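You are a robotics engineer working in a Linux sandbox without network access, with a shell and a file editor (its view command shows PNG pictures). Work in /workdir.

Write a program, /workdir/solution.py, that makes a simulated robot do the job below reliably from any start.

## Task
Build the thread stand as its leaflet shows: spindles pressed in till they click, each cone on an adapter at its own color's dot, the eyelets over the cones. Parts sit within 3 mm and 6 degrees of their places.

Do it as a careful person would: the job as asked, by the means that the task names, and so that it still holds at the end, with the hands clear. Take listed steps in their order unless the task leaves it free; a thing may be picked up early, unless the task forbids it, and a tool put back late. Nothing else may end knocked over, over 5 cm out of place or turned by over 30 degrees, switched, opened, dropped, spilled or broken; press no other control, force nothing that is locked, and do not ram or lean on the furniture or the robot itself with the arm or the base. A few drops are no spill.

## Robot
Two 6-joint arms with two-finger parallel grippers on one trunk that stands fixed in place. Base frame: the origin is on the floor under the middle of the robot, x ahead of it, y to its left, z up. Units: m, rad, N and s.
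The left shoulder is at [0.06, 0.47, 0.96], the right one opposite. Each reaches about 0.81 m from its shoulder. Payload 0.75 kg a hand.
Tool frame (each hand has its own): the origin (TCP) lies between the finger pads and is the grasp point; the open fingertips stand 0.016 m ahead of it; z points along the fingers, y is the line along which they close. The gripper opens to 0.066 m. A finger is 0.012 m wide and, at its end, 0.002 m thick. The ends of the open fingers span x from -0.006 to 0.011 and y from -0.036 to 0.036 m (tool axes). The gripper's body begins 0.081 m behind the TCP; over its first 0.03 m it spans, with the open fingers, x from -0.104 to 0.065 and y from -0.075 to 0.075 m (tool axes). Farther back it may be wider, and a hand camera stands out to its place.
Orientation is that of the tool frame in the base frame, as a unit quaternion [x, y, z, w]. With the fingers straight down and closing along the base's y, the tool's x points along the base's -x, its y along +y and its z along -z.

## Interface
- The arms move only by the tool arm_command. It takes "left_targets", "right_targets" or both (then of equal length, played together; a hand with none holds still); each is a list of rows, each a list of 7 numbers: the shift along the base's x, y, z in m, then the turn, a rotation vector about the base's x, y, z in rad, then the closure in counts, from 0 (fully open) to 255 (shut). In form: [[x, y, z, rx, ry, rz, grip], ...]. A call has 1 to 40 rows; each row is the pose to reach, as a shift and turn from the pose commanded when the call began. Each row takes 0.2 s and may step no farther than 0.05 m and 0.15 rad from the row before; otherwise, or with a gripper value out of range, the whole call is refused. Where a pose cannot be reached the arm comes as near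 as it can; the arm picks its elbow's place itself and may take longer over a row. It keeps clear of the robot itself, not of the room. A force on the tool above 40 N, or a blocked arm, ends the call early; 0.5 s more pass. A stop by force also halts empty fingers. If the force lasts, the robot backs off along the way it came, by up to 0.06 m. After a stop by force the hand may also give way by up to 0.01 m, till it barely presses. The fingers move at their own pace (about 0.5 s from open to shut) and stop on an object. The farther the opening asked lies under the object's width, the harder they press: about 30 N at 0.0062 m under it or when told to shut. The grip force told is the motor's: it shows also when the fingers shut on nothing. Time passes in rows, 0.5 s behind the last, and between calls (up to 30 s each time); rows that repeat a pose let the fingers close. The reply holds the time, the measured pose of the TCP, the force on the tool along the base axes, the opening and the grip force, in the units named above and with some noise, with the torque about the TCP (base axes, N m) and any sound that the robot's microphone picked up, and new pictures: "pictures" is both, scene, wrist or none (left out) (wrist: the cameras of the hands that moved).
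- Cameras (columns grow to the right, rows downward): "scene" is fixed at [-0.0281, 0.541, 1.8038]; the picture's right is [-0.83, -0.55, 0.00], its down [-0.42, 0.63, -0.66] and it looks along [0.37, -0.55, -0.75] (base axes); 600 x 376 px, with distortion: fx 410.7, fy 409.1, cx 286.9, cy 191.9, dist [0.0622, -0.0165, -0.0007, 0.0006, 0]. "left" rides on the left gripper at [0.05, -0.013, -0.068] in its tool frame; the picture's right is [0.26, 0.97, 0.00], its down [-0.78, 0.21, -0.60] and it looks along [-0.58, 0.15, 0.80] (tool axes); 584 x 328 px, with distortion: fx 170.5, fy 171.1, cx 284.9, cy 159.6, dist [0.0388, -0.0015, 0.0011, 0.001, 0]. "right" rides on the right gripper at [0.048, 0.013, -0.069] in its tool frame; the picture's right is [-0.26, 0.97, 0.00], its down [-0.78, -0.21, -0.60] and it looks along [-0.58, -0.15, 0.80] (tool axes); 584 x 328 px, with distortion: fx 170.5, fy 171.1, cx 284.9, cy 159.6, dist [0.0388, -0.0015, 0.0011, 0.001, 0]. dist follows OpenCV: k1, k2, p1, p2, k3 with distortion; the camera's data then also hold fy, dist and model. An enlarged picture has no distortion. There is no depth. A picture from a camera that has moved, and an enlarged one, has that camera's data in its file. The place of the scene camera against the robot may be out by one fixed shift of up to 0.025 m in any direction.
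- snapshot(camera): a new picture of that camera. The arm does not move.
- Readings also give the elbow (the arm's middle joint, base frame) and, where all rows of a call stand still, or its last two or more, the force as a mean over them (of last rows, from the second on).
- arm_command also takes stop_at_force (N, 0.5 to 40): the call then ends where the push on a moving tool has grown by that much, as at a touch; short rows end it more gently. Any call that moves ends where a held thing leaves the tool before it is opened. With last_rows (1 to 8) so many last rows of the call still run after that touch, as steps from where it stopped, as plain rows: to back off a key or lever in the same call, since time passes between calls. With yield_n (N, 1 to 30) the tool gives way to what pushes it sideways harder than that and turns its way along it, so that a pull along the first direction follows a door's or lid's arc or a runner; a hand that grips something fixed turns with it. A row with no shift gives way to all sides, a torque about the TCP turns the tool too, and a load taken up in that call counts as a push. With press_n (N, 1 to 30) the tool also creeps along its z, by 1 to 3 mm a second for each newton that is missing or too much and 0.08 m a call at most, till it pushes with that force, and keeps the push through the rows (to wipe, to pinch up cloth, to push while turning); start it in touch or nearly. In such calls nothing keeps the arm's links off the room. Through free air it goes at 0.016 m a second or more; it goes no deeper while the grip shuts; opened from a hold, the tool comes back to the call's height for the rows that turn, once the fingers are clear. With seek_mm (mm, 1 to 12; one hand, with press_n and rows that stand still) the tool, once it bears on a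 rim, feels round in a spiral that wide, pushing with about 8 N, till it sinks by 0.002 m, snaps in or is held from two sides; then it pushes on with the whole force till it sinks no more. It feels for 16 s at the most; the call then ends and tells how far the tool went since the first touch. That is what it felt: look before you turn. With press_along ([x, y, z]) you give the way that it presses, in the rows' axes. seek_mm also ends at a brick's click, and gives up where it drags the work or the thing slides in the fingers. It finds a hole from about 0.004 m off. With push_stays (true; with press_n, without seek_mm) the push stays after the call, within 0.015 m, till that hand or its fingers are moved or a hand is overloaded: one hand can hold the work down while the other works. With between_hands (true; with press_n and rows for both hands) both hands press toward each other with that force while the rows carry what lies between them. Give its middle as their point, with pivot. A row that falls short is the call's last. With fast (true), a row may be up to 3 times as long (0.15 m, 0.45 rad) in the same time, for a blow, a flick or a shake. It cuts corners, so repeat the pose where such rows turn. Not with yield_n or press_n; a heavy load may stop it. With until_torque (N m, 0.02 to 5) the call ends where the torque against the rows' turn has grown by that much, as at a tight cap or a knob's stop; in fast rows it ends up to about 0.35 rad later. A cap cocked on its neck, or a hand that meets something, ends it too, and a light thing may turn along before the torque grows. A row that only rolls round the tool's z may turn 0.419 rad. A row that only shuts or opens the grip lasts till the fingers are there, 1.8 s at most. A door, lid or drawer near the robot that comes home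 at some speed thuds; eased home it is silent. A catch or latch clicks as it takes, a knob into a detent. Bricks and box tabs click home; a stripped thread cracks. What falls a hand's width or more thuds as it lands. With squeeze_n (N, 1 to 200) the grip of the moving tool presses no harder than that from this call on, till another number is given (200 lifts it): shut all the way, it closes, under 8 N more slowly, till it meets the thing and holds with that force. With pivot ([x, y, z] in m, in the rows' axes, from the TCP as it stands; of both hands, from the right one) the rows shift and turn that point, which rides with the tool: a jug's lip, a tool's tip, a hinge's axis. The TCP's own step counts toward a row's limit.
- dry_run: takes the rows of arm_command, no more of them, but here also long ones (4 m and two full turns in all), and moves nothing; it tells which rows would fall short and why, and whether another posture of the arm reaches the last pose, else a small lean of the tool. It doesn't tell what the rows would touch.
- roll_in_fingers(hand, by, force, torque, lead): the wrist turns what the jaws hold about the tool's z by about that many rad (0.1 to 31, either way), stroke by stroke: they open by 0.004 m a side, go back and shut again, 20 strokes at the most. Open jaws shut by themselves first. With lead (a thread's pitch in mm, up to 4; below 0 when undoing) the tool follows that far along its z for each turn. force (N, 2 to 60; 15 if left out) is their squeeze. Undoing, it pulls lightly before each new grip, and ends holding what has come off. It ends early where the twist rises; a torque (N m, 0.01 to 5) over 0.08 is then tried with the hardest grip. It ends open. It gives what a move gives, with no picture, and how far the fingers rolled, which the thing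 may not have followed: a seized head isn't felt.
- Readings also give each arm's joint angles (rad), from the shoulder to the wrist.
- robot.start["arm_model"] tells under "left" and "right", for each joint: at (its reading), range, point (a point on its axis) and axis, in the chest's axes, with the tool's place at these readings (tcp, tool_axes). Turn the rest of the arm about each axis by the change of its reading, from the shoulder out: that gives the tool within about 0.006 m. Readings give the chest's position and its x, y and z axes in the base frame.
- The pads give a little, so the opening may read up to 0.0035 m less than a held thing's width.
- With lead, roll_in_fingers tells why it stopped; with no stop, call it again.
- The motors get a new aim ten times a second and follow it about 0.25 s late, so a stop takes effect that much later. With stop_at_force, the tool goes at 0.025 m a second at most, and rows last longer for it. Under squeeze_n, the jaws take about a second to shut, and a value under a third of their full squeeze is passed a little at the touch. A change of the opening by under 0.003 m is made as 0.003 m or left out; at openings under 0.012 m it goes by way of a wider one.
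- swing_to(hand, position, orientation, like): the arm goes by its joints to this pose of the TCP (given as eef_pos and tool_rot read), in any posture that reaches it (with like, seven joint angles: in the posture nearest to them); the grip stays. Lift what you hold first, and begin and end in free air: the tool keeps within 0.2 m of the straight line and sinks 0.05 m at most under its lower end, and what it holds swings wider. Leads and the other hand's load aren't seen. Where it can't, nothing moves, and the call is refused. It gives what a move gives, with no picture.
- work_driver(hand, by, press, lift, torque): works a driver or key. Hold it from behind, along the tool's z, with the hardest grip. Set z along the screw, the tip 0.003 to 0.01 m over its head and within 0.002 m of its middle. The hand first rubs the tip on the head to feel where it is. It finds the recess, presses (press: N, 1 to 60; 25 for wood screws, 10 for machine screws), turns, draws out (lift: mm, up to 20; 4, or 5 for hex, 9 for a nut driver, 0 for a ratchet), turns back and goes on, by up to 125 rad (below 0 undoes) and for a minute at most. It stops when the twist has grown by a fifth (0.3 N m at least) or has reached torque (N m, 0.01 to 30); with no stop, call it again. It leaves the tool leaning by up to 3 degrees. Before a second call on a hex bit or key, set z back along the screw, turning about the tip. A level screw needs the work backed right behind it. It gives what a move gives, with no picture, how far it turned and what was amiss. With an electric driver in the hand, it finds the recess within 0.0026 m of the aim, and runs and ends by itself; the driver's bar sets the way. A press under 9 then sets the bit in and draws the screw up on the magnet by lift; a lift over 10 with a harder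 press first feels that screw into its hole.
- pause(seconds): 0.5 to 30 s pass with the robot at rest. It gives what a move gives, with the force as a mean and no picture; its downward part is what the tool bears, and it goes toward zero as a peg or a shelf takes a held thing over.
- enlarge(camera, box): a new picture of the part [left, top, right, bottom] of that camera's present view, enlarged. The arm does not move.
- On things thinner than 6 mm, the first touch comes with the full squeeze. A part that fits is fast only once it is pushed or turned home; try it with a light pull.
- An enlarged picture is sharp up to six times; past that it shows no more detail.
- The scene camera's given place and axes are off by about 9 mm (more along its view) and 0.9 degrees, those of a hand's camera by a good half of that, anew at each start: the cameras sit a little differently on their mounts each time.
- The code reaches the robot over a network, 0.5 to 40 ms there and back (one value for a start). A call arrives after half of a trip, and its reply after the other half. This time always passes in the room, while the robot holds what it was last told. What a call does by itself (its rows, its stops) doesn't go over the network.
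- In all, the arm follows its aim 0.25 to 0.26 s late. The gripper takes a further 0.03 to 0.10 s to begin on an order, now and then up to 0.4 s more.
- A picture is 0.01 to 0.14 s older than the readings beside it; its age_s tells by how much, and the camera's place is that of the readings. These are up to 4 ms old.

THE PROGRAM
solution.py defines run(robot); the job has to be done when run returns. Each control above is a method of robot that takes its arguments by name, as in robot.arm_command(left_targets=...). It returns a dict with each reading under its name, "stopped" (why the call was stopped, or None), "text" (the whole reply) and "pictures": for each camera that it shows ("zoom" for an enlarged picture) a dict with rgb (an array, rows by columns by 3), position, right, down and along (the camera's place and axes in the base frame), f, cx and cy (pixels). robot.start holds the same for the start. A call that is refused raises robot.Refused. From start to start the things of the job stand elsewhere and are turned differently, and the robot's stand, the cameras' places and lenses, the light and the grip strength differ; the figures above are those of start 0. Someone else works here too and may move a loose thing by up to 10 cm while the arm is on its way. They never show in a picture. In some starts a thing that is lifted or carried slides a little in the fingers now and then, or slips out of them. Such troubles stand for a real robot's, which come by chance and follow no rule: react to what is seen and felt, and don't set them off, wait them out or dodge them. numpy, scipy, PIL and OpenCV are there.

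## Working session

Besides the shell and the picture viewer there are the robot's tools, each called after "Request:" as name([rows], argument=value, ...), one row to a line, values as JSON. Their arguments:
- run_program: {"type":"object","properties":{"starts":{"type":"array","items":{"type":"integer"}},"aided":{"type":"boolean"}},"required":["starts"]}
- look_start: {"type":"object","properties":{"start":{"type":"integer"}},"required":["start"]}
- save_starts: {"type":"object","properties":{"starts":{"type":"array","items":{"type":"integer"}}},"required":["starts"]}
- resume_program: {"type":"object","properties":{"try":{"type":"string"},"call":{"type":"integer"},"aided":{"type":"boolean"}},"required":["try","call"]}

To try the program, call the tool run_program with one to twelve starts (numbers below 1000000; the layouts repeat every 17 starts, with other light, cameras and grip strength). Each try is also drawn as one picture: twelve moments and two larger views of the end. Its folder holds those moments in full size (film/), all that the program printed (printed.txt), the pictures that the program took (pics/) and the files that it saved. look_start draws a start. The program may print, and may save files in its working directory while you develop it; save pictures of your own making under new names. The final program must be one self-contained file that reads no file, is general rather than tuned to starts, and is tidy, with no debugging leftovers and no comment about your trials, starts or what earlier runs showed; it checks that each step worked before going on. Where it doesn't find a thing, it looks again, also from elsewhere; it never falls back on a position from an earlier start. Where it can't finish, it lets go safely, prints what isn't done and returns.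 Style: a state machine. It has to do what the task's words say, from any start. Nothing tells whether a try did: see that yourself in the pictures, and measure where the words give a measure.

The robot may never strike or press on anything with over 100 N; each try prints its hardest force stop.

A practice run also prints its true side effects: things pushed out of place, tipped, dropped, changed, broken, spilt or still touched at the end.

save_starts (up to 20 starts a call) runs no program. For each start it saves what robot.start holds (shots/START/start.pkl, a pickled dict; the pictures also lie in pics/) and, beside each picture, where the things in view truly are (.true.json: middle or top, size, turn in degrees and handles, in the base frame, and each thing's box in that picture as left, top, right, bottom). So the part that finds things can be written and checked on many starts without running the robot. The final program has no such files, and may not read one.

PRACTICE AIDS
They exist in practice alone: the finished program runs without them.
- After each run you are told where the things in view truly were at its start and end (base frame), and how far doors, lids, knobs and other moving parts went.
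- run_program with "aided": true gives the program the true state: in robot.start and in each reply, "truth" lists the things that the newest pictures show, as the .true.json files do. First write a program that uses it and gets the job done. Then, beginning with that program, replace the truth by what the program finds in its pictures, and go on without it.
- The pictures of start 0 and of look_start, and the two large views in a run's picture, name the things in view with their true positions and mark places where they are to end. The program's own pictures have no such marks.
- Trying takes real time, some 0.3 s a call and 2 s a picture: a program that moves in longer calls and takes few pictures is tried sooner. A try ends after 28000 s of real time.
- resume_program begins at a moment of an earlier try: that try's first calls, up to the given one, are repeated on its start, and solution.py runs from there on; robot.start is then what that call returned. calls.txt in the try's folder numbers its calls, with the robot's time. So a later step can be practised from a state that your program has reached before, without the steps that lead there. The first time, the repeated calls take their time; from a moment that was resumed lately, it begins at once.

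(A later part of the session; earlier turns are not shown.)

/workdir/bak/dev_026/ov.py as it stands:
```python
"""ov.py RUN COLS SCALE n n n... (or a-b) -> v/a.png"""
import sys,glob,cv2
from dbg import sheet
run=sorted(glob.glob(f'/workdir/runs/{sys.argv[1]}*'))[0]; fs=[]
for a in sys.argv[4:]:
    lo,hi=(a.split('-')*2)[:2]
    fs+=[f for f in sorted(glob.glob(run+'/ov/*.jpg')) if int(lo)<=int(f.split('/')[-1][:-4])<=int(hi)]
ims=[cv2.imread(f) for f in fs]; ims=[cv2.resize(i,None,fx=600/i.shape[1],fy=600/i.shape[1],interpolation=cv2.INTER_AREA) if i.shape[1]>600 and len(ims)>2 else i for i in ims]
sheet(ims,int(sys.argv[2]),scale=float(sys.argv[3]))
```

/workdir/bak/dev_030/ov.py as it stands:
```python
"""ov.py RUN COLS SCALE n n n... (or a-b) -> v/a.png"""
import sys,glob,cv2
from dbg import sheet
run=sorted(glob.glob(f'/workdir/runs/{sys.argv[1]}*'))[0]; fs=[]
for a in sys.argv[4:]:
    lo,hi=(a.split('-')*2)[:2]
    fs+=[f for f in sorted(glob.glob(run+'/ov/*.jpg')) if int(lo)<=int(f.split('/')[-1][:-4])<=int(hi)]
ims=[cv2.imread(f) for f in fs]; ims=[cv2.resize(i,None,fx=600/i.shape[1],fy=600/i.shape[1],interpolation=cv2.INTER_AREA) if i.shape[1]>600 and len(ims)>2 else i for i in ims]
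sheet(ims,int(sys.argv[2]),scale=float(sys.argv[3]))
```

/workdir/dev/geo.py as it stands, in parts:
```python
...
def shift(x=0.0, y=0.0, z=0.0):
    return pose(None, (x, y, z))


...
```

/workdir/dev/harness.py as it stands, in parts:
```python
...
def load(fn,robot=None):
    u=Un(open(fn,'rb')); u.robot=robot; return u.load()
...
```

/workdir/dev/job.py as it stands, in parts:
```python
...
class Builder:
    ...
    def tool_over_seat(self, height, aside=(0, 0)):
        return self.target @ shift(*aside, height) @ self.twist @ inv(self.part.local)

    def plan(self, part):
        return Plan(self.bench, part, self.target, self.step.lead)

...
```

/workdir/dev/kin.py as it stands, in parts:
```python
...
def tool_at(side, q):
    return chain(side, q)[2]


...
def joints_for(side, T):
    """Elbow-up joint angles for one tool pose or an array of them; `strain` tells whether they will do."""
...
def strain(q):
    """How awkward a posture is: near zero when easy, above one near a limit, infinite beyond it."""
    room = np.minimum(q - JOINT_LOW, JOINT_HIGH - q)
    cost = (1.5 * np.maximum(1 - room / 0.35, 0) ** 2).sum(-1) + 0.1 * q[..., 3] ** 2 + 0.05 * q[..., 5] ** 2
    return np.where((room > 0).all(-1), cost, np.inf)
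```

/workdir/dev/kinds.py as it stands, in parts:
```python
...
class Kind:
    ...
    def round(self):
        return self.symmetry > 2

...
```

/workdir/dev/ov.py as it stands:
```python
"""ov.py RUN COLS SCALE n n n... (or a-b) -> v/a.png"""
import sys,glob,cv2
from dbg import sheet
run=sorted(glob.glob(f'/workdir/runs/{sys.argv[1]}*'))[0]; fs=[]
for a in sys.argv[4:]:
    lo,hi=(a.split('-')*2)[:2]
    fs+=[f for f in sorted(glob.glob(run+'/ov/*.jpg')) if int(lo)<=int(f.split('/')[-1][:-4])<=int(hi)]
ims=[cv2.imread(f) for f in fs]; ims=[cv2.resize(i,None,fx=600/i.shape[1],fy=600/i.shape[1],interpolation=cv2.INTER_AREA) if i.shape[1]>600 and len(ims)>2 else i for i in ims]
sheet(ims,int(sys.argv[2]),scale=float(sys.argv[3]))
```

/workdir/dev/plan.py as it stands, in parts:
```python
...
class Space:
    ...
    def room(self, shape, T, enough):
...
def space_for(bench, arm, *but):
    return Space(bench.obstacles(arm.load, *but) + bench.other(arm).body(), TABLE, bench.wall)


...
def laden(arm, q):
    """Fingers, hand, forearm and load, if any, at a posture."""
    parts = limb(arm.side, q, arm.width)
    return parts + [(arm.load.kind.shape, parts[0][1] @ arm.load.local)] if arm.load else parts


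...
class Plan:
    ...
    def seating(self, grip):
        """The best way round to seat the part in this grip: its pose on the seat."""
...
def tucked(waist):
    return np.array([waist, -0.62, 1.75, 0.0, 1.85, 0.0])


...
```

```bash
cd /workdir/dev; cat > r5.py <<'EOF'
from harness import *
B=load('/workdir/runs/033_start213/st/0065_LINE_UP.pkl'); b=B.bench; arm=B.holder
B.twist=inv(B.target)@B.plan(B.part).seating(arm.grip).choice
g=joints_for(arm.side,B.tool_over_seat(B.step.lead+HOVER)); print(arm.posture,g,strain(g))
sp=space_for(b,arm)
def rep(q):
    return [round(sp.room(s,T,0.03)*1e3,1) for s,T in laden(arm,q)]
print(rep(arm.posture),rep(g))
for q in (arm.posture,g):
    T=tool_at(arm.side,q)
    for back,up in ((0,.05),(.05,0),(0,.11),(.05,.09)):
        p=joints_for(arm.side,shift(z=up)@T@shift(z=-back)); print(back,up,p,strain(p),rep(p),[min(rep(x)) for x in np.linspace(p,tucked(q[0]),12)])
EOF
python r5.py; python ov.py 033_start200 3 0.85 517-535
```

```text
[ 1.05  0.8   0.79 -0.62  0.63 -2.4 ] [ 0.9   0.56  1.3  -1.12  1.13 -1.48] 0.23454537203723844
[30.0, np.float64(14.7), 30.0, np.float64(19.8)] [30.0, np.float64(28.0), 30.0, np.float64(15.0)]
0 0.05 [ 1.05  0.83  0.57 -0.5   0.79 -2.56] 1.7535067482504216 [30.0, 30.0, 30.0, 30.0] [30.0, 30.0, 30.0, 30.0, 30.0, 30.0, 30.0, 30.0, 30.0, 30.0, np.float64(28.1), np.float64(-4.8)]
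0.05 0 [ 1.08  0.6   1.07 -0.73  0.59 -2.27] 0.3109417188595435 [30.0, 30.0, 30.0, 30.0] [30.0, 30.0, 30.0, 30.0, 30.0, 30.0, 30.0, 30.0, 30.0, 30.0, np.float64(22.9), np.float64(-4.8)]
0 0.11 [ 1.05  0.92  0.2  -0.41  1.04 -2.71] inf [30.0, 30.0, 30.0, 30.0] [30.0, 30.0, 30.0, 30.0, 30.0, 30.0, 30.0, 30.0, 30.0, 30.0, 30.0, np.float64(-4.8)]
0.05 0.09 [ 1.08  0.63  0.71 -0.51  0.86 -2.56] 0.7885496988123979 [30.0, 30.0, 30.0, 30.0] [30.0, 30.0, 30.0, 30.0, 30.0, 30.0, 30.0, 30.0, 30.0, 30.0, np.float64(23.4), np.float64(-4.8)]
0 0.05 [ 0.9   0.52  1.2  -1.06  1.2  -1.62] 0.24396511718825026 [30.0, 30.0, 30.0, 30.0] [30.0, 30.0, 30.0, 30.0, 30.0, 30.0, 30.0, 30.0, 30.0, 30.0, np.float64(27.8), np.float64(4.5)]
0.05 0 [ 0.99  0.49  1.34 -1.1   1.22 -1.48] 0.22936476833624875 [30.0, 30.0, 30.0, 30.0] [30.0, 30.0, 30.0, 30.0, 30.0, 30.0, 30.0, 30.0, 30.0, 30.0, np.float64(26.8), np.float64(4.5)]
0 0.11 [ 0.9   0.5   1.03 -1.01  1.3  -1.79] 0.2621085557118559 [30.0, 30.0, 30.0, 30.0] [30.0, 30.0, 30.0, 30.0, 30.0, 30.0, 30.0, 30.0, 30.0, 30.0, np.float64(27.5), np.float64(4.5)]
0.05 0.09 [ 0.99  0.45  1.1  -1.03  1.36 -1.73] 0.2548992242332392 [30.0, 30.0, 30.0, 30.0] [30.0, 30.0, 30.0, 30.0, 30.0, 30.0, 30.0, 30.0, 30.0, 30.0, np.float64(25.9), np.float64(4.5)]
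```

View /workdir/v/a.png

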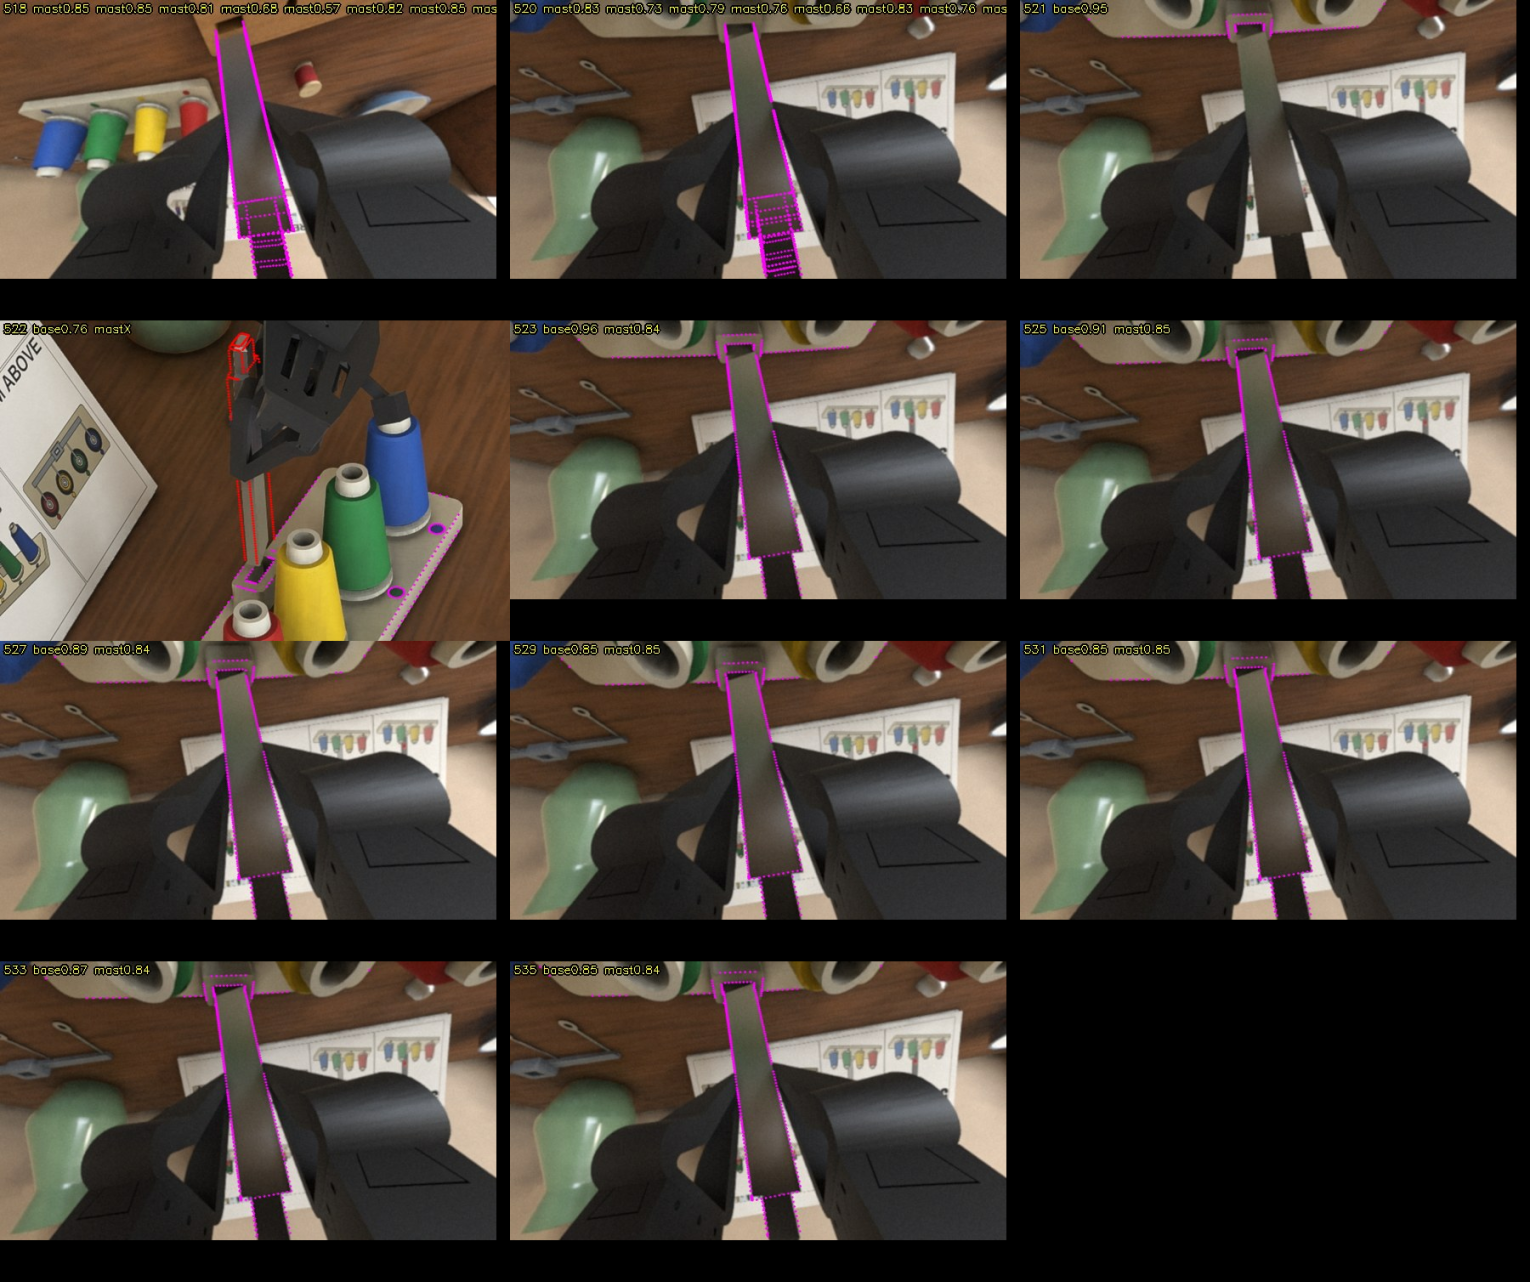

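```bash
cd /workdir/dev; wc -l *.py; cat harness.py; cat ed.py
```

```text
   186 arm.py
    17 b1.py
   138 belief.py
   303 bench.py
    55 c1.py
    19 c2.py
     9 c3.py
    23 c4.py
     8 c5.py
    13 c6.py
     9 c7.py
     9 c8.py
    18 dbg.py
    24 e1.py
    85 e2.py
    18 e3.py
    33 e4.py
    78 e5.py
     4 ed.py
    12 f1.py
    16 f2.py
     4 f3.py
    22 f4.py
     8 f5.py
    31 g1.py
    25 g2.py
    11 g3.py
    30 g4.py
    15 g5.py
    24 g6.py
    23 g7.py
     4 g8.py
    79 geo.py
    93 harness.py
   516 job.py
    45 k1.py
    22 k2.py
    33 k3.py
    63 kin.py
    60 kin_old.py
   115 kinds.py
    23 lg.py
    32 m1.py
    51 m2.py
    61 m3.py
    31 m4.py
    51 meas.py
     9 ov.py
     7 p1.py
    49 paper.py
   384 plan.py
    17 r1.py
    24 r2.py
    23 r3.py
     6 r4.py
    12 r5.py
    55 rp.py
    59 s1.py
    35 s2.py
    44 s3.py
   257 shapes.py
     4 sol_dev.py
    13 t1.py
    11 t2.py
    12 top.py
    17 v1.py
    17 v2.py
   320 vis.py
   168 vis_old.py
    19 x1.py
    38 xl.py
  4149 total
"""dev only: logging, state pickles, overlays"""
import os; os.environ['OMP_NUM_THREADS']=os.environ['OPENBLAS_NUM_THREADS']='1'
import resource,sys,time,pickle,glob,re,traceback
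import job,shapes,kinds,belief,arm as armmod,bench as benchmod,plan
from job import *
from dbg import draw,label,mmdeg,sheet
cv2.setNumThreads(1)
np.set_printoptions(precision=2,suppress=True,linewidth=200)
SH={k:v for k,v in vars(shapes).items() if isinstance(v,Shape)}
LOG=None
def log(*a):
    if LOG: print(*a,file=LOG,flush=True)
class Rec:
    def __init__(s,r,n=0): s.r=r; s.start=r.start; s.n=n; s.truth=[]; s.Refused=getattr(r,'Refused',Exception); s.last=None; s.moves=[]
    def __getattr__(s,name):
        f=getattr(s.r,name)
        def call(**k):
            s.n+=1; r=f(**k); s.last=r
            if r.get('truth'): s.truth=r['truth']
            if name=='arm_command':
                side='left' if 'left_targets' in k else 'right'; rows=k[side+'_targets']
                s.moves.append((s.n,side,np.array(rows),r[side+'_joint angles'],r[side+'_eef_pos'],r[side+'_tool_rot'],r['stopped'],'press_n' in k,r['t'])); pickle.dump((s.moves,{a:b for a,b in s.start.items() if a!='pictures'}),open('moves.pkl','wb'))
                ex={a:b for a,b in k.items() if a not in('left_targets','right_targets','pictures')}
                snd=[l for l in r['text'].split('\n') if not re.match(r'((t|left_\w+( \w+)?|right_\w+( \w+)?|chest \w+|truth|stops so far):|\w+ joints allow|stopped in row)',l) and l.strip()]
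                log(f"#{s.n} {side[0]} {len(rows)} rows g{rows[-1][6]} {ex or ''} F{np.array(r[side+'_force'])} w{r[side+'_grip_width']*1e3:.1f} {r['stopped'] or ''} {' | '.join(snd)[:500]}")
            return r
        return call
class Pk(pickle.Pickler):
    def persistent_id(s,o):
        if isinstance(o,Rec): return 'robot'
        if o is CORNER[0]: return 'corner:'
        if isinstance(o,Shape): return 'shape:'+next((k for k,v in SH.items() if v is o),'THIMBLE')
        if isinstance(o,Kind): return 'kind:'+o.name
class Un(pickle.Unpickler):
    def persistent_load(s,p):
        if p=='robot': return s.robot
        a,b=p.split(':'); return CORNER[0] if a=='corner' else SH[b] if a=='shape' else KINDS.get(b)
def load(fn,robot=None):
    u=Un(open(fn,'rb')); u.robot=robot; return u.load()
def save(b,fn): Pk(open(fn,'wb')).dump(b)
def desc(g):
    pt=apply(g.pose,(PAD_MIDDLE,0,.006))
    return f"h{pt[2]*1e3:.0f} w{g.width*1e3:.0f}/{g.opening*1e3:.0f} l{np.sign(-g.pose[2,0]+1e-9)*angle(g.pose[:3,2],-EZ)/DEG:.0f} c{g.cost:.1f}"
REC=None; PIC={}
def flush():
    if PIC.get('im') is not None: cv2.imwrite(f"ov/{PIC['n']:03d}.jpg",label(PIC['im'],f"{PIC['n']} "+' '.join(PIC['txt'])),[1,88])
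    PIC.clear()
def install():
    M0=Camera.measure; G0=Arm.glide; T0=Arm.travel
    def measure(s,picture,thing,blockers,seen=None):
        T=inv(s.pose)@thing.pose; f=M0(s,picture,thing,blockers,seen)
        if PIC.get('p') is not picture: flush(); PIC.update(p=picture,n=REC.n,im=None,txt=[])
        d=gap(inv(s.pose)@thing.pose,T); picture.pose=s.pose
        PIC['im']=draw(picture,[thing.solid],blockers=blockers,im=PIC['im'],col=(255,0,255) if f else (0,0,255)); PIC['txt'].append(thing.kind.name[:4]+(f'{f.share:.2f}' if f else 'X'))
        log(f"   #{REC.n} {s.name} {'new ' if seen is not None else ''}{thing.kind.name} "+(f"sh{f.share:.2f} cov{f.cover:.2f} sup{f.support:.0f} d{mmdeg(d)}" if f else 'FAILED'))
        return f
    def glide(s,T,*a,**k):
        r=G0(s,T,*a,**k); log(f'      glide miss {mmdeg(gap(s.pose,T))}'); return r
    def travel(s,way):
        r=T0(s,way); log(f'      travel {len(way)-1} legs miss {mmdeg(gap(s.pose,tool_at(s.side,way[-1])))} q{s.joints} off{s.offset/DEG} st{s.stickiness}'); return r
    S0=Builder.sight; P0=Arm.push; H0=Builder.take_hold
    def sight(s,camera):
        r=S0(s,camera); log(f'      sight {camera.name} h{s.height/MM:.1f} miss{apply(inv(s.target)@s.part.pose,EZ*-PEG*s.step.clicks)[:2]/MM} tilt{mmdeg(gap(s.part.pose,s.target@s.twist))[3:]} sd{s.height_doubt/MM:.2f}'); return r
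    def push(s,q,point,force):
        z=s.pose[2,3]; r=P0(s,q,point,force); log(f'      push {-force[2]} sank {(z-s.pose[2,3])/MM:.1f} click {s.clicked}'); return r
    def take_hold(s,arm,g):
        log(f'      GRIP {arm.side} {desc(g)} at {s.part.middle} tilt {angle(s.part.pose[:3,2],EZ)/DEG:.0f}'); return H0(s,arm,g)
    Builder.sight=sight; Arm.push=push; Builder.take_hold=take_hold
    def say(*a):
        print(f'#{REC.n}',*a); log('!!',*a)
        if sys.exc_info()[0] not in (None,Setback): traceback.print_exc(file=sys.stdout)
    job.print=say
    C0=Arm.come_down; K0=Arm.sink
    def come_down(s,T):
        r=C0(s,T); log(f'      stroke miss {mmdeg(gap(s.pose,T))} trim {s.trim*1e3}'); return r
    def sink(s,d):
        T=s.pose; r=K0(s,d); log(f'      sink {d/MM:.0f} moved {mmdeg(gap(s.pose,T))}'); return r
    Arm.come_down=come_down; Arm.sink=sink
    Camera.measure=measure; Arm.glide=glide; Arm.travel=travel
def run(robot,resume=None,until=lambda b:False,tweak=None):
    global LOG,REC
    LOG=open('log.txt','w'); os.makedirs('ov',exist_ok=True); os.makedirs('st',exist_ok=True); install()
    REC=Rec(robot,resume[1] if resume else 0); t0=time.time()
    b=load(sorted(glob.glob(f'/workdir/runs/{resume[0]}/st/{resume[1]:04d}_*'))[0],REC) if resume else Builder(REC)
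    if tweak: tweak(b)
    try:
        while b.state is not State.END and not until(b):
            k=sum(1 for s in b.steps if s.part)
            log(f"== call {REC.n} {b.state.name} {b.step.name if b.step else ''} done {k} wall {time.time()-t0:.0f} cpu {time.process_time():.0f}")
            save(b,f'st/{REC.n:04d}_{b.state.name}.pkl'); b.advance()
    except Exception: traceback.print_exc(file=sys.stdout)
    flush(); save(b,f'st/{REC.n:04d}_zend.pkl'); pickle.dump(REC.truth,open('truth.pkl','wb'))
    print(f'done {sum(1 for s in b.steps if s.part)} calls {REC.n} wall {time.time()-t0:.0f} cpu {time.process_time():.0f} rss {resource.getrusage(0).ru_maxrss//1024}')
def sub(fn,a,b):
    s=open(fn).read(); assert s.count(a)==1,(fn,a[:60],s.count(a)); open(fn,'w').write(s.replace(a,b))
def between(fn,a,b,new):
    s=open(fn).read(); assert s.count(a)==1,(fn,a,s.count(a)); i=s.index(a); j=s.index(b,i+1) if b else len(s); open(fn,'w').write(s[:i]+new+s[j:])
```

```bash
cd /workdir/dev; cat job.py
```

```text
from plan import *
from enum import Enum, auto

# ---------------------------------------------------------------- the job

MOST_SETBACKS = 9
MOST_PECKS = 8
SEAT_TOLERANCE = np.array([2.5 * MM, 5 * DEG])
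LOOKOUTS = {"left": (0.25, 0.05), "right": (-0.48, -0.3, -0.14)}
REST_POSTURES = {"left": [tucked(0.9), tucked(1.5), np.array([1.5, 0.3, 1.2, 0.0, 1.9, 0.0])],
                 "right": [tucked(0.0), tucked(0.3), tucked(0.6)]}


class State(Enum):
    CALIBRATE = auto()
    SURVEY = auto()
    NEXT_STEP = auto()
    PICK = auto()
    MAKE_ROOM = auto()
    HAND_OVER = auto()
    LINE_UP = auto()
    PRESS_HOME = auto()
    CHECK_SEAT = auto()
    RECOVER = auto()
    SET_DOWN = auto()
    FINISH = auto()
    END = auto()


class Setback(Exception):
    """A move did not do what it was meant to."""


@dataclass(eq=False)
class Step:
    """One part to fit, and onto which earlier step's part (else the base)."""
    name: str
    host: "Step"
    seat: np.ndarray  # its pose on the host
    lead: float  # how far it slides on
    funnel: float  # how far off its line it is still guided on
    play: float  # how much it can tilt once it is home
    pushes: tuple  # the forces to try, in turn
    part: Thing = None

    @property
    def clicks(self):
        return self.name == "spindle"

    def place(self, base):
        """Where its part is to end."""
        host = self.host
        return (base.pose if not host else host.part.pose if host.part else host.place(base)) @ self.seat


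def leaflet_steps(colours):
    flange, shank = shift(z=FLANGE), SPINDLE_TOP - FLANGE
    spindles = [Step("spindle", None, shift(*hole), PEG, 1.2 * MM, 0.2 * DEG, (10, 15, 20, 24, 28, 31))
                for hole in HOLES]
    adapters = [Step("adapter", spindle, flange, shank, 2.3 * MM, DEG, (4, 8, 12)) for spindle in spindles]
    cones = [Step(colour + " cone", spindle, flange, shank, 3 * MM, DEG, (4, 8))
             for colour, spindle in zip(colours, spindles)]
    mast = Step("mast", None, shift(*SOCKET_FLOOR), SOCKET_DEPTH, 1.9 * MM, 0.7 * DEG, (6, 12, 18, 24))
    bar = Step("bar", mast, shift(z=MAST_SHOULDER), MAST_TOP - MAST_SHOULDER, 1.5 * MM, DEG, (5, 10, 16, 22))
    return spindles + adapters + cones + [mast, bar]


class Builder:
    """The state machine; each state is the method of that name, and returns the next state."""

    def __init__(self, robot):
        self.bench, self.state, self.setbacks = Bench(robot), State.CALIBRATE, 0
        self.steps, self.step, self.part, self.twist = [], None, None, np.eye(4)

    def advance(self):
        try:
            self.state = getattr(self, self.state.name.lower())()
        except Exception as setback:  # A refused call or a failed computation is a setback like any other.
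            print(f"{self.state.name.lower()}: {setback}")
            self.setbacks += 1
            self.state = State.RECOVER if self.setbacks < MOST_SETBACKS + 4 else State.END

    # ---- states

    def calibrate(self):
        for arm in self.bench.arms:
            self.bench.calibrate_hand(arm)
            arm.travel([arm.posture, self.rest_posture(arm)])
        return State.SURVEY

    def survey(self):
        bench = self.bench
        for camera, picture in self.views():
            bench.study(camera, picture)
            if bench.one("base") and not self.steps:
                colours = bench.dot_colours(camera, picture)
                self.steps = leaflet_steps(colours) if colours else []
        if not (bench.one("base") and self.steps):
            raise Setback("the base and its dots are not to be seen")
        return self.onward()

    def next_step(self):
        self.step, self.part, self.setbacks = self.due, None, 0
        for arm in self.bench.arms:
            arm.clicked = False
        return State.PICK if self.step else State.FINISH

    def pick(self):
        option = NO_OPTION
        for part in self.bench.loose(self.step.name):
            option = self.plan(part).picking(option, aside=self.step is not self.due)
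        if not option.choice:
            return State.MAKE_ROOM
        self.part, arm, grip = option.choice
        self.park(self.bench.other(arm))
        self.take_hold(arm, grip)
        self.glide(arm, shift(z=LIFT) @ arm.pose)
        self.check_hold(arm)
        return self.onward()

    def make_room(self):
        """Turn to a tall part of a later step that stands in the way, to lay it aside."""
        bench, wanted = self.bench, self.bench.loose(self.due.name)
        hindrances = [(np.linalg.norm((thing.middle - part.middle)[:2]) - thing.corners[:, 2].max() + TABLE, k)
                      for k, step in enumerate(self.steps) for thing in bench.loose(step.name) for part in wanted
                      if step.name != self.due.name and thing.middle[2] > TABLE + 0.03]
        if self.step is not self.due or not hindrances or min(hindrances)[0] > 0.02:
            self.step = self.due
            raise Setback(f"no {self.step.name} is within sight and reach")
        self.step = self.steps[min(hindrances)[1]]
        return State.PICK

    def hand_over(self):
        giver, taker = self.holder, self.bench.other(self.holder)
        option = self.plan(self.part).passing(giver, giver.grip)
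        if not option.choice:
            return State.SET_DOWN
        meeting, grip = option.choice
        self.park(taker)
        self.go(giver, meeting @ giver.grip.pose)
        self.check_hold(giver)
        self.take_hold(taker, grip)
        self.let_go(giver)
        self.park(giver)
        self.check_hold(taker)
        return self.onward()

    def line_up(self):
        """Bring the part over its seat, and dab it down from just above until it goes on."""
        bench, arm = self.bench, self.holder
        self.twist = inv(self.target) @ self.plan(self.part).seating(arm.grip).choice
        self.go(arm, self.tool_over_seat(self.step.lead + HOVER))
        self.check_hold(arm)
        bench.review(arm.camera, arm.camera.take(), [bench.one("base")])
        if not bench.one("base"):
            raise Setback("the base is not where it was")
        self.sight(bench.overview)
        self.sight(arm.camera)
        arm.clicked = False
        for peck in range(MOST_PECKS):
            aside = (rot(EZ * 2.4 * peck) @ EX)[:2] * 0.35 * self.step.funnel * peck ** 0.5
            self.poise(arm, aside)
            if self.dab(arm, aside):
                return State.PRESS_HOME
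        raise Setback(f"the {self.step.name} does not go on")

    def press_home(self):
        """Slide the part on and push it home, harder and harder unless it slides in the fingers."""
        arm, step, give = self.fitter, self.step, 3 * MM
        if not arm.load:
            low_grip = step.clicks and self.plan(self.part).pressing().choice
            self.take_hold(arm, low_grip or arm.grip)
            self.check_hold(arm)
            if not self.is_on:
                self.glide(arm, shift(z=HOVER) @ arm.pose)
                return State.LINE_UP
            give = 12 * MM if low_grip else give
        lowest = arm.pose[2, 3] - max(self.height, 0) - give
        for _ in range(6):
            if arm.clicked or self.height < MM or not self.sink(arm, min(self.height, HOVER)):
                break
        for force in () if arm.clicked else step.pushes:
            posture = joints_for(arm.side, self.tool_over_seat(self.height))
            if not arm.push(posture, self.target[:3, 3], -EZ * force) or arm.clicked or arm.pose[2, 3] < lowest:
                break
            if self.sight(arm.camera) and (self.height < MM and not step.clicks or self.off_line() > 4 * MM):
                break
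        arm.relax()
        if not (arm.clicked or self.is_on):
            raise Setback(f"the {step.name} does not go on")
        self.leave_on_seat()
        self.let_go(arm)
        return State.CHECK_SEAT

    def check_seat(self):
        part, step = self.part, self.step
        for camera in self.inspections():
            self.sight(camera)
            if part.quality and self.height_doubt < 0.8 * MM and self.is_home:
                break
        if not part.quality:
            self.bench.miss(part)
            raise Setback(f"the {step.name} is not to be seen on its seat")
        if not self.is_home:
            raise Setback(f"the {step.name} is not home")
        part.put(step.seat @ self.twist, spread((0.3 * MM, 0.3 * MM, 0.2 * MM), step.play), self.host)
        step.part = part
        return State.NEXT_STEP

    def recover(self):
        bench = self.bench
        if self.holder and self.holder.width < EMPTY:
            self.holder.load = None
            if bench.one("base") and self.off_line() < 8 * MM:
                self.leave_on_seat()
                self.come_clear(self.fitter)
                return State.CHECK_SEAT
            self.give_up_for_lost()
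        for arm in sorted(bench.arms, key=lambda arm: arm is self.holder):
            self.come_clear(arm)
        if self.setbacks >= MOST_SETBACKS:
            return State.SET_DOWN if self.holder else State.FINISH
        if self.holder:
            bench.study(bench.overview, bench.panorama())
            fit_to_go_on = self.setbacks % 2 and bench.one("base") and self.sight_load(self.holder)
            return self.onward() if fit_to_go_on else State.SET_DOWN
        return State.SURVEY if self.setbacks > 1 or not self.step or bench.mislaid() else self.onward()

    def set_down(self):
        """Lay the part on the table, to be picked up afresh."""
        arm, part = self.holder, self.part
        self.park(self.bench.other(arm))
        place = self.plan(part).laying(arm).choice
        if place is None:
            raise Setback(f"there is no room to lay the {part.kind.name} down")
        self.go(arm, shift(z=LIFT) @ place @ inv(part.local))
        if arm.width < EMPTY:
            raise Setback(f"the {part.kind.name} has slipped out of the hand")
        self.sight_load(arm)
        self.glide(arm, shift(z=-MM) @ place @ inv(part.local), 0.006, free=False)
        part.put(place, part.kind.doubt(place, 5 * MM))
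        self.let_go(arm)
        self.bench.study(arm.camera, arm.camera.take())
        self.step, self.part, self.setbacks = self.due, None, self.setbacks + 1
        return State.PICK if self.setbacks < MOST_SETBACKS else State.FINISH

    def finish(self):
        for arm in self.bench.arms:
            self.park(arm)
        return State.END

    # ---- where the part is, and where it is to go

    @property
    def holder(self):
        return next((arm for arm in self.bench.arms if arm.load), None)

    @property
    def due(self):
        return next((step for step in self.steps if not step.part), None)

    @property
    def host(self):
        return self.step.host.part if self.step.host else self.bench.one("base")

    @property
    def target(self):
        return self.step.place(self.bench.one("base"))

    @property
    def fitter(self):
        return nearest_arm(self.bench, self.target)

    @property
    def height(self):
        return (inv(self.target) @ self.part.pose)[2, 3]

    @property
    def height_doubt(self):
        return self.bench.belief.relation(self.part, self.host)[1][2, 2] ** 0.5

    @property
    def is_on(self):
        """Whether the part has slid on too far to be merely standing on the rim."""
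        return self.step.lead - self.height > min(self.step.lead / 4.5, 6 * MM) and self.off_line() < 4 * MM

    @property
    def is_home(self):
        """Whether the part sits in its place; a click that isn't heard is only trusted after further presses."""
        miss = gap(self.part.local, self.step.seat @ self.twist)
        miss[2] = max(miss[2], 0)
        caught = not self.step.clicks or self.fitter.clicked or self.setbacks > 1 and miss[2] < 0.6 * MM
        return caught and (np.linalg.norm(miss.reshape(2, 3), axis=1) < SEAT_TOLERANCE).all()

    def off_line(self, aside=(0, 0)):
        """How far sideways the end that goes on first is off its line."""
        tip = EZ * -PEG if self.step.clicks else np.zeros(3)
        return np.linalg.norm(apply(inv(self.target) @ self.part.pose, tip)[:2] - aside)

    def tool_over_seat(self, height, aside=(0, 0)):
        return self.target @ shift(*aside, height) @ self.twist @ inv(self.part.local)

    def plan(self, part):
        return Plan(self.bench, part, self.target, self.step.lead)

    def onward(self):
        """The state that takes the job on from where the part is now."""
        if not self.step:
            return State.NEXT_STEP
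        if self.part and self.part.parent and self.part.misses and not self.holder:
            self.give_up_for_lost()
        if not (self.part and self.part.parent):
            return State.PICK
        if not self.holder:
            return State.CHECK_SEAT if self.is_home else State.PRESS_HOME
        if self.step is not self.due:
            return State.SET_DOWN
        if self.holder is not self.fitter:
            return State.HAND_OVER
        return State.SET_DOWN if self.plan(self.part).seating(self.holder.grip).choice is None else State.LINE_UP

    def leave_on_seat(self):
        """Once it is let go, the part stays as high as it is or slides down."""
        half = np.clip(self.height, 0, self.step.lead) / 2
        unsure = half + min(2 * self.height_doubt, 2 * MM) + (2 if self.step.clicks else 0.6) * MM
        self.part.put(self.step.seat @ self.twist @ shift(z=half), spread((0.4 * MM, 0.4 * MM, unsure), 2 * DEG), self.host)
        self.part.quality = 0.0
        self.allow_for_touch()

    def allow_for_touch(self):
        """A touch may have shifted the base, and tilted the host within its play."""
        self.bench.one("base").loosen(spread((0.4 * MM, 0.4 * MM, 0), (0, 0, 0.2 * DEG)))
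        if self.step.host:
            self.host.loosen(spread(0, self.step.host.play))

    def give_up_for_lost(self):
        place = self.part.kind.settled(self.part.pose, TABLE)
        self.part.put(place, self.part.kind.doubt(place, 8 * MM))
        self.bench.miss(self.part)

    # ---- moves

    def go(self, arm, goal):
        """Travel to a tool pose or a posture, round whatever is in the way."""
        goal = joints_for(arm.side, goal) if goal.ndim == 2 else goal
        way = route(self.bench, arm, goal) if np.isfinite(strain(goal)) else None
        if way is None:
            raise Setback(f"there is no free way for the {arm.side} hand")
        if not arm.travel(way):
            raise Setback(f"the {arm.side} hand was stopped on its way")

    def glide(self, arm, goal, step=0.012, free=True):
        if not arm.glide(goal, step, free):
            raise Setback(f"the {arm.side} hand was stopped")

    def poise(self, arm, aside):
        """Bring the part to just over its seat, or a little aside of that, stroke by stroke."""
        for leeway in np.array([0.4, 0.5, 0.55, 0.65, 0.8, 1.0]) * self.step.funnel:
            goal = self.tool_over_seat(self.step.lead + 3 * MM, aside)
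            if (np.linalg.norm(gap(goal, arm.pose)[:3]) > 2 * HOVER or not arm.come_down(goal)
                    or arm.strokes > 2 and arm.pose[2, 3] - goal[2, 3] > 5 * MM):
                raise Setback(f"the {self.step.name} cannot be brought over its seat")
            if not self.sight(arm.camera):
                raise Setback(f"the {self.step.name} is not in the hand as it was")
            if self.height_doubt > 0.9 * MM:
                self.sight(self.bench.overview)
            if self.off_line(aside) < leeway:
                return

    def dab(self, arm, aside):
        """Lower the part until it goes on, or is held up and slides off its line; tells whether it is on."""
        step = self.step
        for depth in np.array([5, 6, 6, 6]) * MM:
            went_down = self.sink(arm, depth)
            self.allow_for_touch()
            if arm.clicked or self.sight(arm.camera) and self.is_on:
                return True
            if not went_down and min(self.off_line(), self.off_line(aside)) > step.funnel + 0.3 * MM:
                return False
        return step.clicks and self.height < step.lead - MM

    def sink(self, arm, depth):
        """Aim the hand that much lower; tells whether it went, or was held up."""
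        level = arm.pose[2, 3]
        if not arm.sink(depth):
            raise Setback(f"the {arm.side} hand was stopped")
        return level - arm.pose[2, 3] > 0.45 * depth

    def rest_posture(self, arm):
        """The posture at rest that hides least of the table from the fixed camera."""
        table = np.array([(x, y, TABLE) for x in np.arange(0.3, 0.7, 0.04) for y in np.arange(-0.68, 0.42, 0.04)])
        eye = self.bench.overview.pose[:3, 3]
        return min(REST_POSTURES[arm.side], key=lambda q: hidden_by(arm.body(q), eye, table, 0.005).sum() // 4)

    def park(self, arm):
        rest = self.rest_posture(arm)
        if sweep(arm.posture, rest) > 0.05:
            self.go(arm, rest)

    def come_clear(self, arm):
        """Lift the load off whatever it is close to, or draw the empty hand back from it."""
        if not arm.load and arm.closure == SHUT and arm.width > EMPTY:
            arm.open_to(arm.width + 0.012)
        for _ in range(4):
            goal = shift(z=0.025) @ arm.pose if arm.load else arm.pose @ shift(z=-0.025)
            crowded = space_for(self.bench, arm).crowding(laden(arm, arm.posture), ON_THE_WAY) > 0.5
            if crowded and np.isfinite(strain(joints_for(arm.side, goal))):
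                arm.glide(goal, free=False)

    def take_hold(self, arm, grip):
        bench, part, camera = self.bench, self.part, arm.camera
        self.go(arm, part.pose @ grip.pose @ shift(z=-STAND_OFF))
        arm.open_to(grip.opening)
        picture = camera.take()
        bench.review(camera, picture, [thing for thing in bench.things if thing is not part and thing.kind.roughness < MM])
        nudges = [16 * self.holder.slip_doubt() if self.holder else spread(2 * MM, 8 * DEG) if part.parent
                  else part.kind.doubt(part.pose, 5 * MM) + spread(0, DEG)]
        if not bench.track(camera, picture, part, nudges):
            if not self.holder:
                bench.miss(part)
                bench.look_for(camera, picture, bench.mislaid())
            raise Setback(f"the {part.kind.name} is not where it was")
        bench.look_for(camera, picture, bench.mislaid())
        space = space_for(bench, arm, part)
        if any(space.crowding(parts, AT_WORK * (0, 1)) >= 1 for parts in backing(arm.side, part.pose @ grip.pose, grip.opening)):
            raise Setback(f"there is no room to grip the {part.kind.name}")
        self.glide(arm, part.pose @ grip.pose @ shift(z=-0.024))
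        if not bench.track(camera, camera.take(part.corners), part, nudges):
            raise Setback(f"the {part.kind.name} is not where it was")
        for _ in range(3):
            self.glide(arm, part.pose @ grip.pose, 0.006)
            if np.linalg.norm(gap(arm.pose, part.pose @ grip.pose)[:3]) < 2 * MM:
                break
        held = inv(arm.pose) @ part.pose
        arm.open_to(0)
        if not max(grip.width - 4.5 * MM, EMPTY) < arm.width < grip.width + 2 * MM:
            raise Setback(f"the fingers closed to {arm.width / MM:.1f} mm")
        held[:3, 3] -= EY * apply(held @ grip.pose, (PAD_MIDDLE, 0, 0.006))[1]
        part.put(held, spread(0, 0), arm)
        arm.load, arm.grip = part, grip
        part.loosen(arm.slip_doubt())

    def let_go(self, arm):
        arm.load = None
        arm.open_to(arm.grip.opening)
        self.glide(arm, arm.pose @ shift(z=-STAND_OFF))

    # ---- looks

    def views(self):
        """Pictures of the whole table from the fixed camera, then of its parts from the hands; elsewhere each time."""
        bench = self.bench
        for arm in bench.arms:
            self.park(arm)
        yield bench.overview, bench.panorama()
        stray = rot(EZ * 2.4 * self.setbacks) @ EX * 0.06 * bool(self.setbacks)
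        for arm in bench.arms:
            arm.open_to(OPEN)
            for y in LOOKOUTS[arm.side]:
                point = np.array([bench.front + 0.11, y, TABLE]) + stray
                if self.look_from_above(arm, point):
                    yield arm.camera, arm.camera.take(box_corners(point - (0.11, 0.17, 0), point + (0.17, 0.17, 0)))
                    if not bench.complete():
                        yield arm.camera, arm.camera.take()
            self.park(arm)

    def inspections(self):
        """The cameras to look at the seat with, each as soon as it is in place."""
        arm = self.fitter
        yield arm.camera
        yield self.bench.overview
        if self.look_from_above(arm, self.part.middle):
            yield arm.camera
        self.park(arm)
        yield self.bench.overview

    def look_from_above(self, arm, point):
        posture = lookout(space_for(self.bench, arm), arm, point)
        if posture is not None:
            self.go(arm, posture)
        return posture is not None

    def sight_load(self, arm):
        """Measure how the load sits between the fingers, unless they hide it; tells whether all is well."""
        part, camera, slip = arm.load, arm.camera, arm.slip_doubt()
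        downhill = unit(-arm.pose[2, :3] * (1, 0, 1))
        slides = [np.r_[downhill * length * MM, 0, 0, 0] for length in (7, 14, 21, 29)]
        for points in (np.r_[part.corners, part.corners - EZ * 0.012], None):
            picture = camera.take(points)
            hidden = self.bench.in_view(camera, picture, part) < 0.1
            if self.bench.track(camera, picture, part, [4 * slip, 16 * slip, 64 * slip], slides):
                arm.grip = arm.grip._replace(pose=inv(part.local))
                return True
        return hidden

    def check_hold(self, arm):
        if arm.width < EMPTY or not self.sight_load(arm):
            raise Setback(f"the {self.part.kind.name} is not in the hand as it was")

    def sight(self, camera):
        """Measure the part and what it goes on in one picture; tells whether the part was seen."""
        bench, mouth = self.bench, apply(self.target, EZ * self.step.lead)
        picture = camera.take(np.r_[self.part.corners, box_corners(mouth - (0.04, 0.05, 0), mouth + (0.04, 0.05, 0))])
        for thing in dict.fromkeys((bench.one("base"), self.host)):
            if bench.in_view(camera, picture, thing) > 0.1:
                bench.measure(camera, picture, thing)
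        slips = [4 * self.holder.slip_doubt() if self.holder else spread(MM, 1.5 * DEG)] if camera.arm else []
        return bench.in_view(camera, picture, self.part) > 0.1 and bench.track(camera, picture, self.part, slips)


def run(robot):
    builder = Builder(robot)
    while builder.state is not State.END:
        builder.advance()
    undone = [step.name for step in builder.steps if not step.part] if builder.steps else ["everything"]
    print("not fitted: " + ", ".join(undone) if undone else "the thread stand is built")
```

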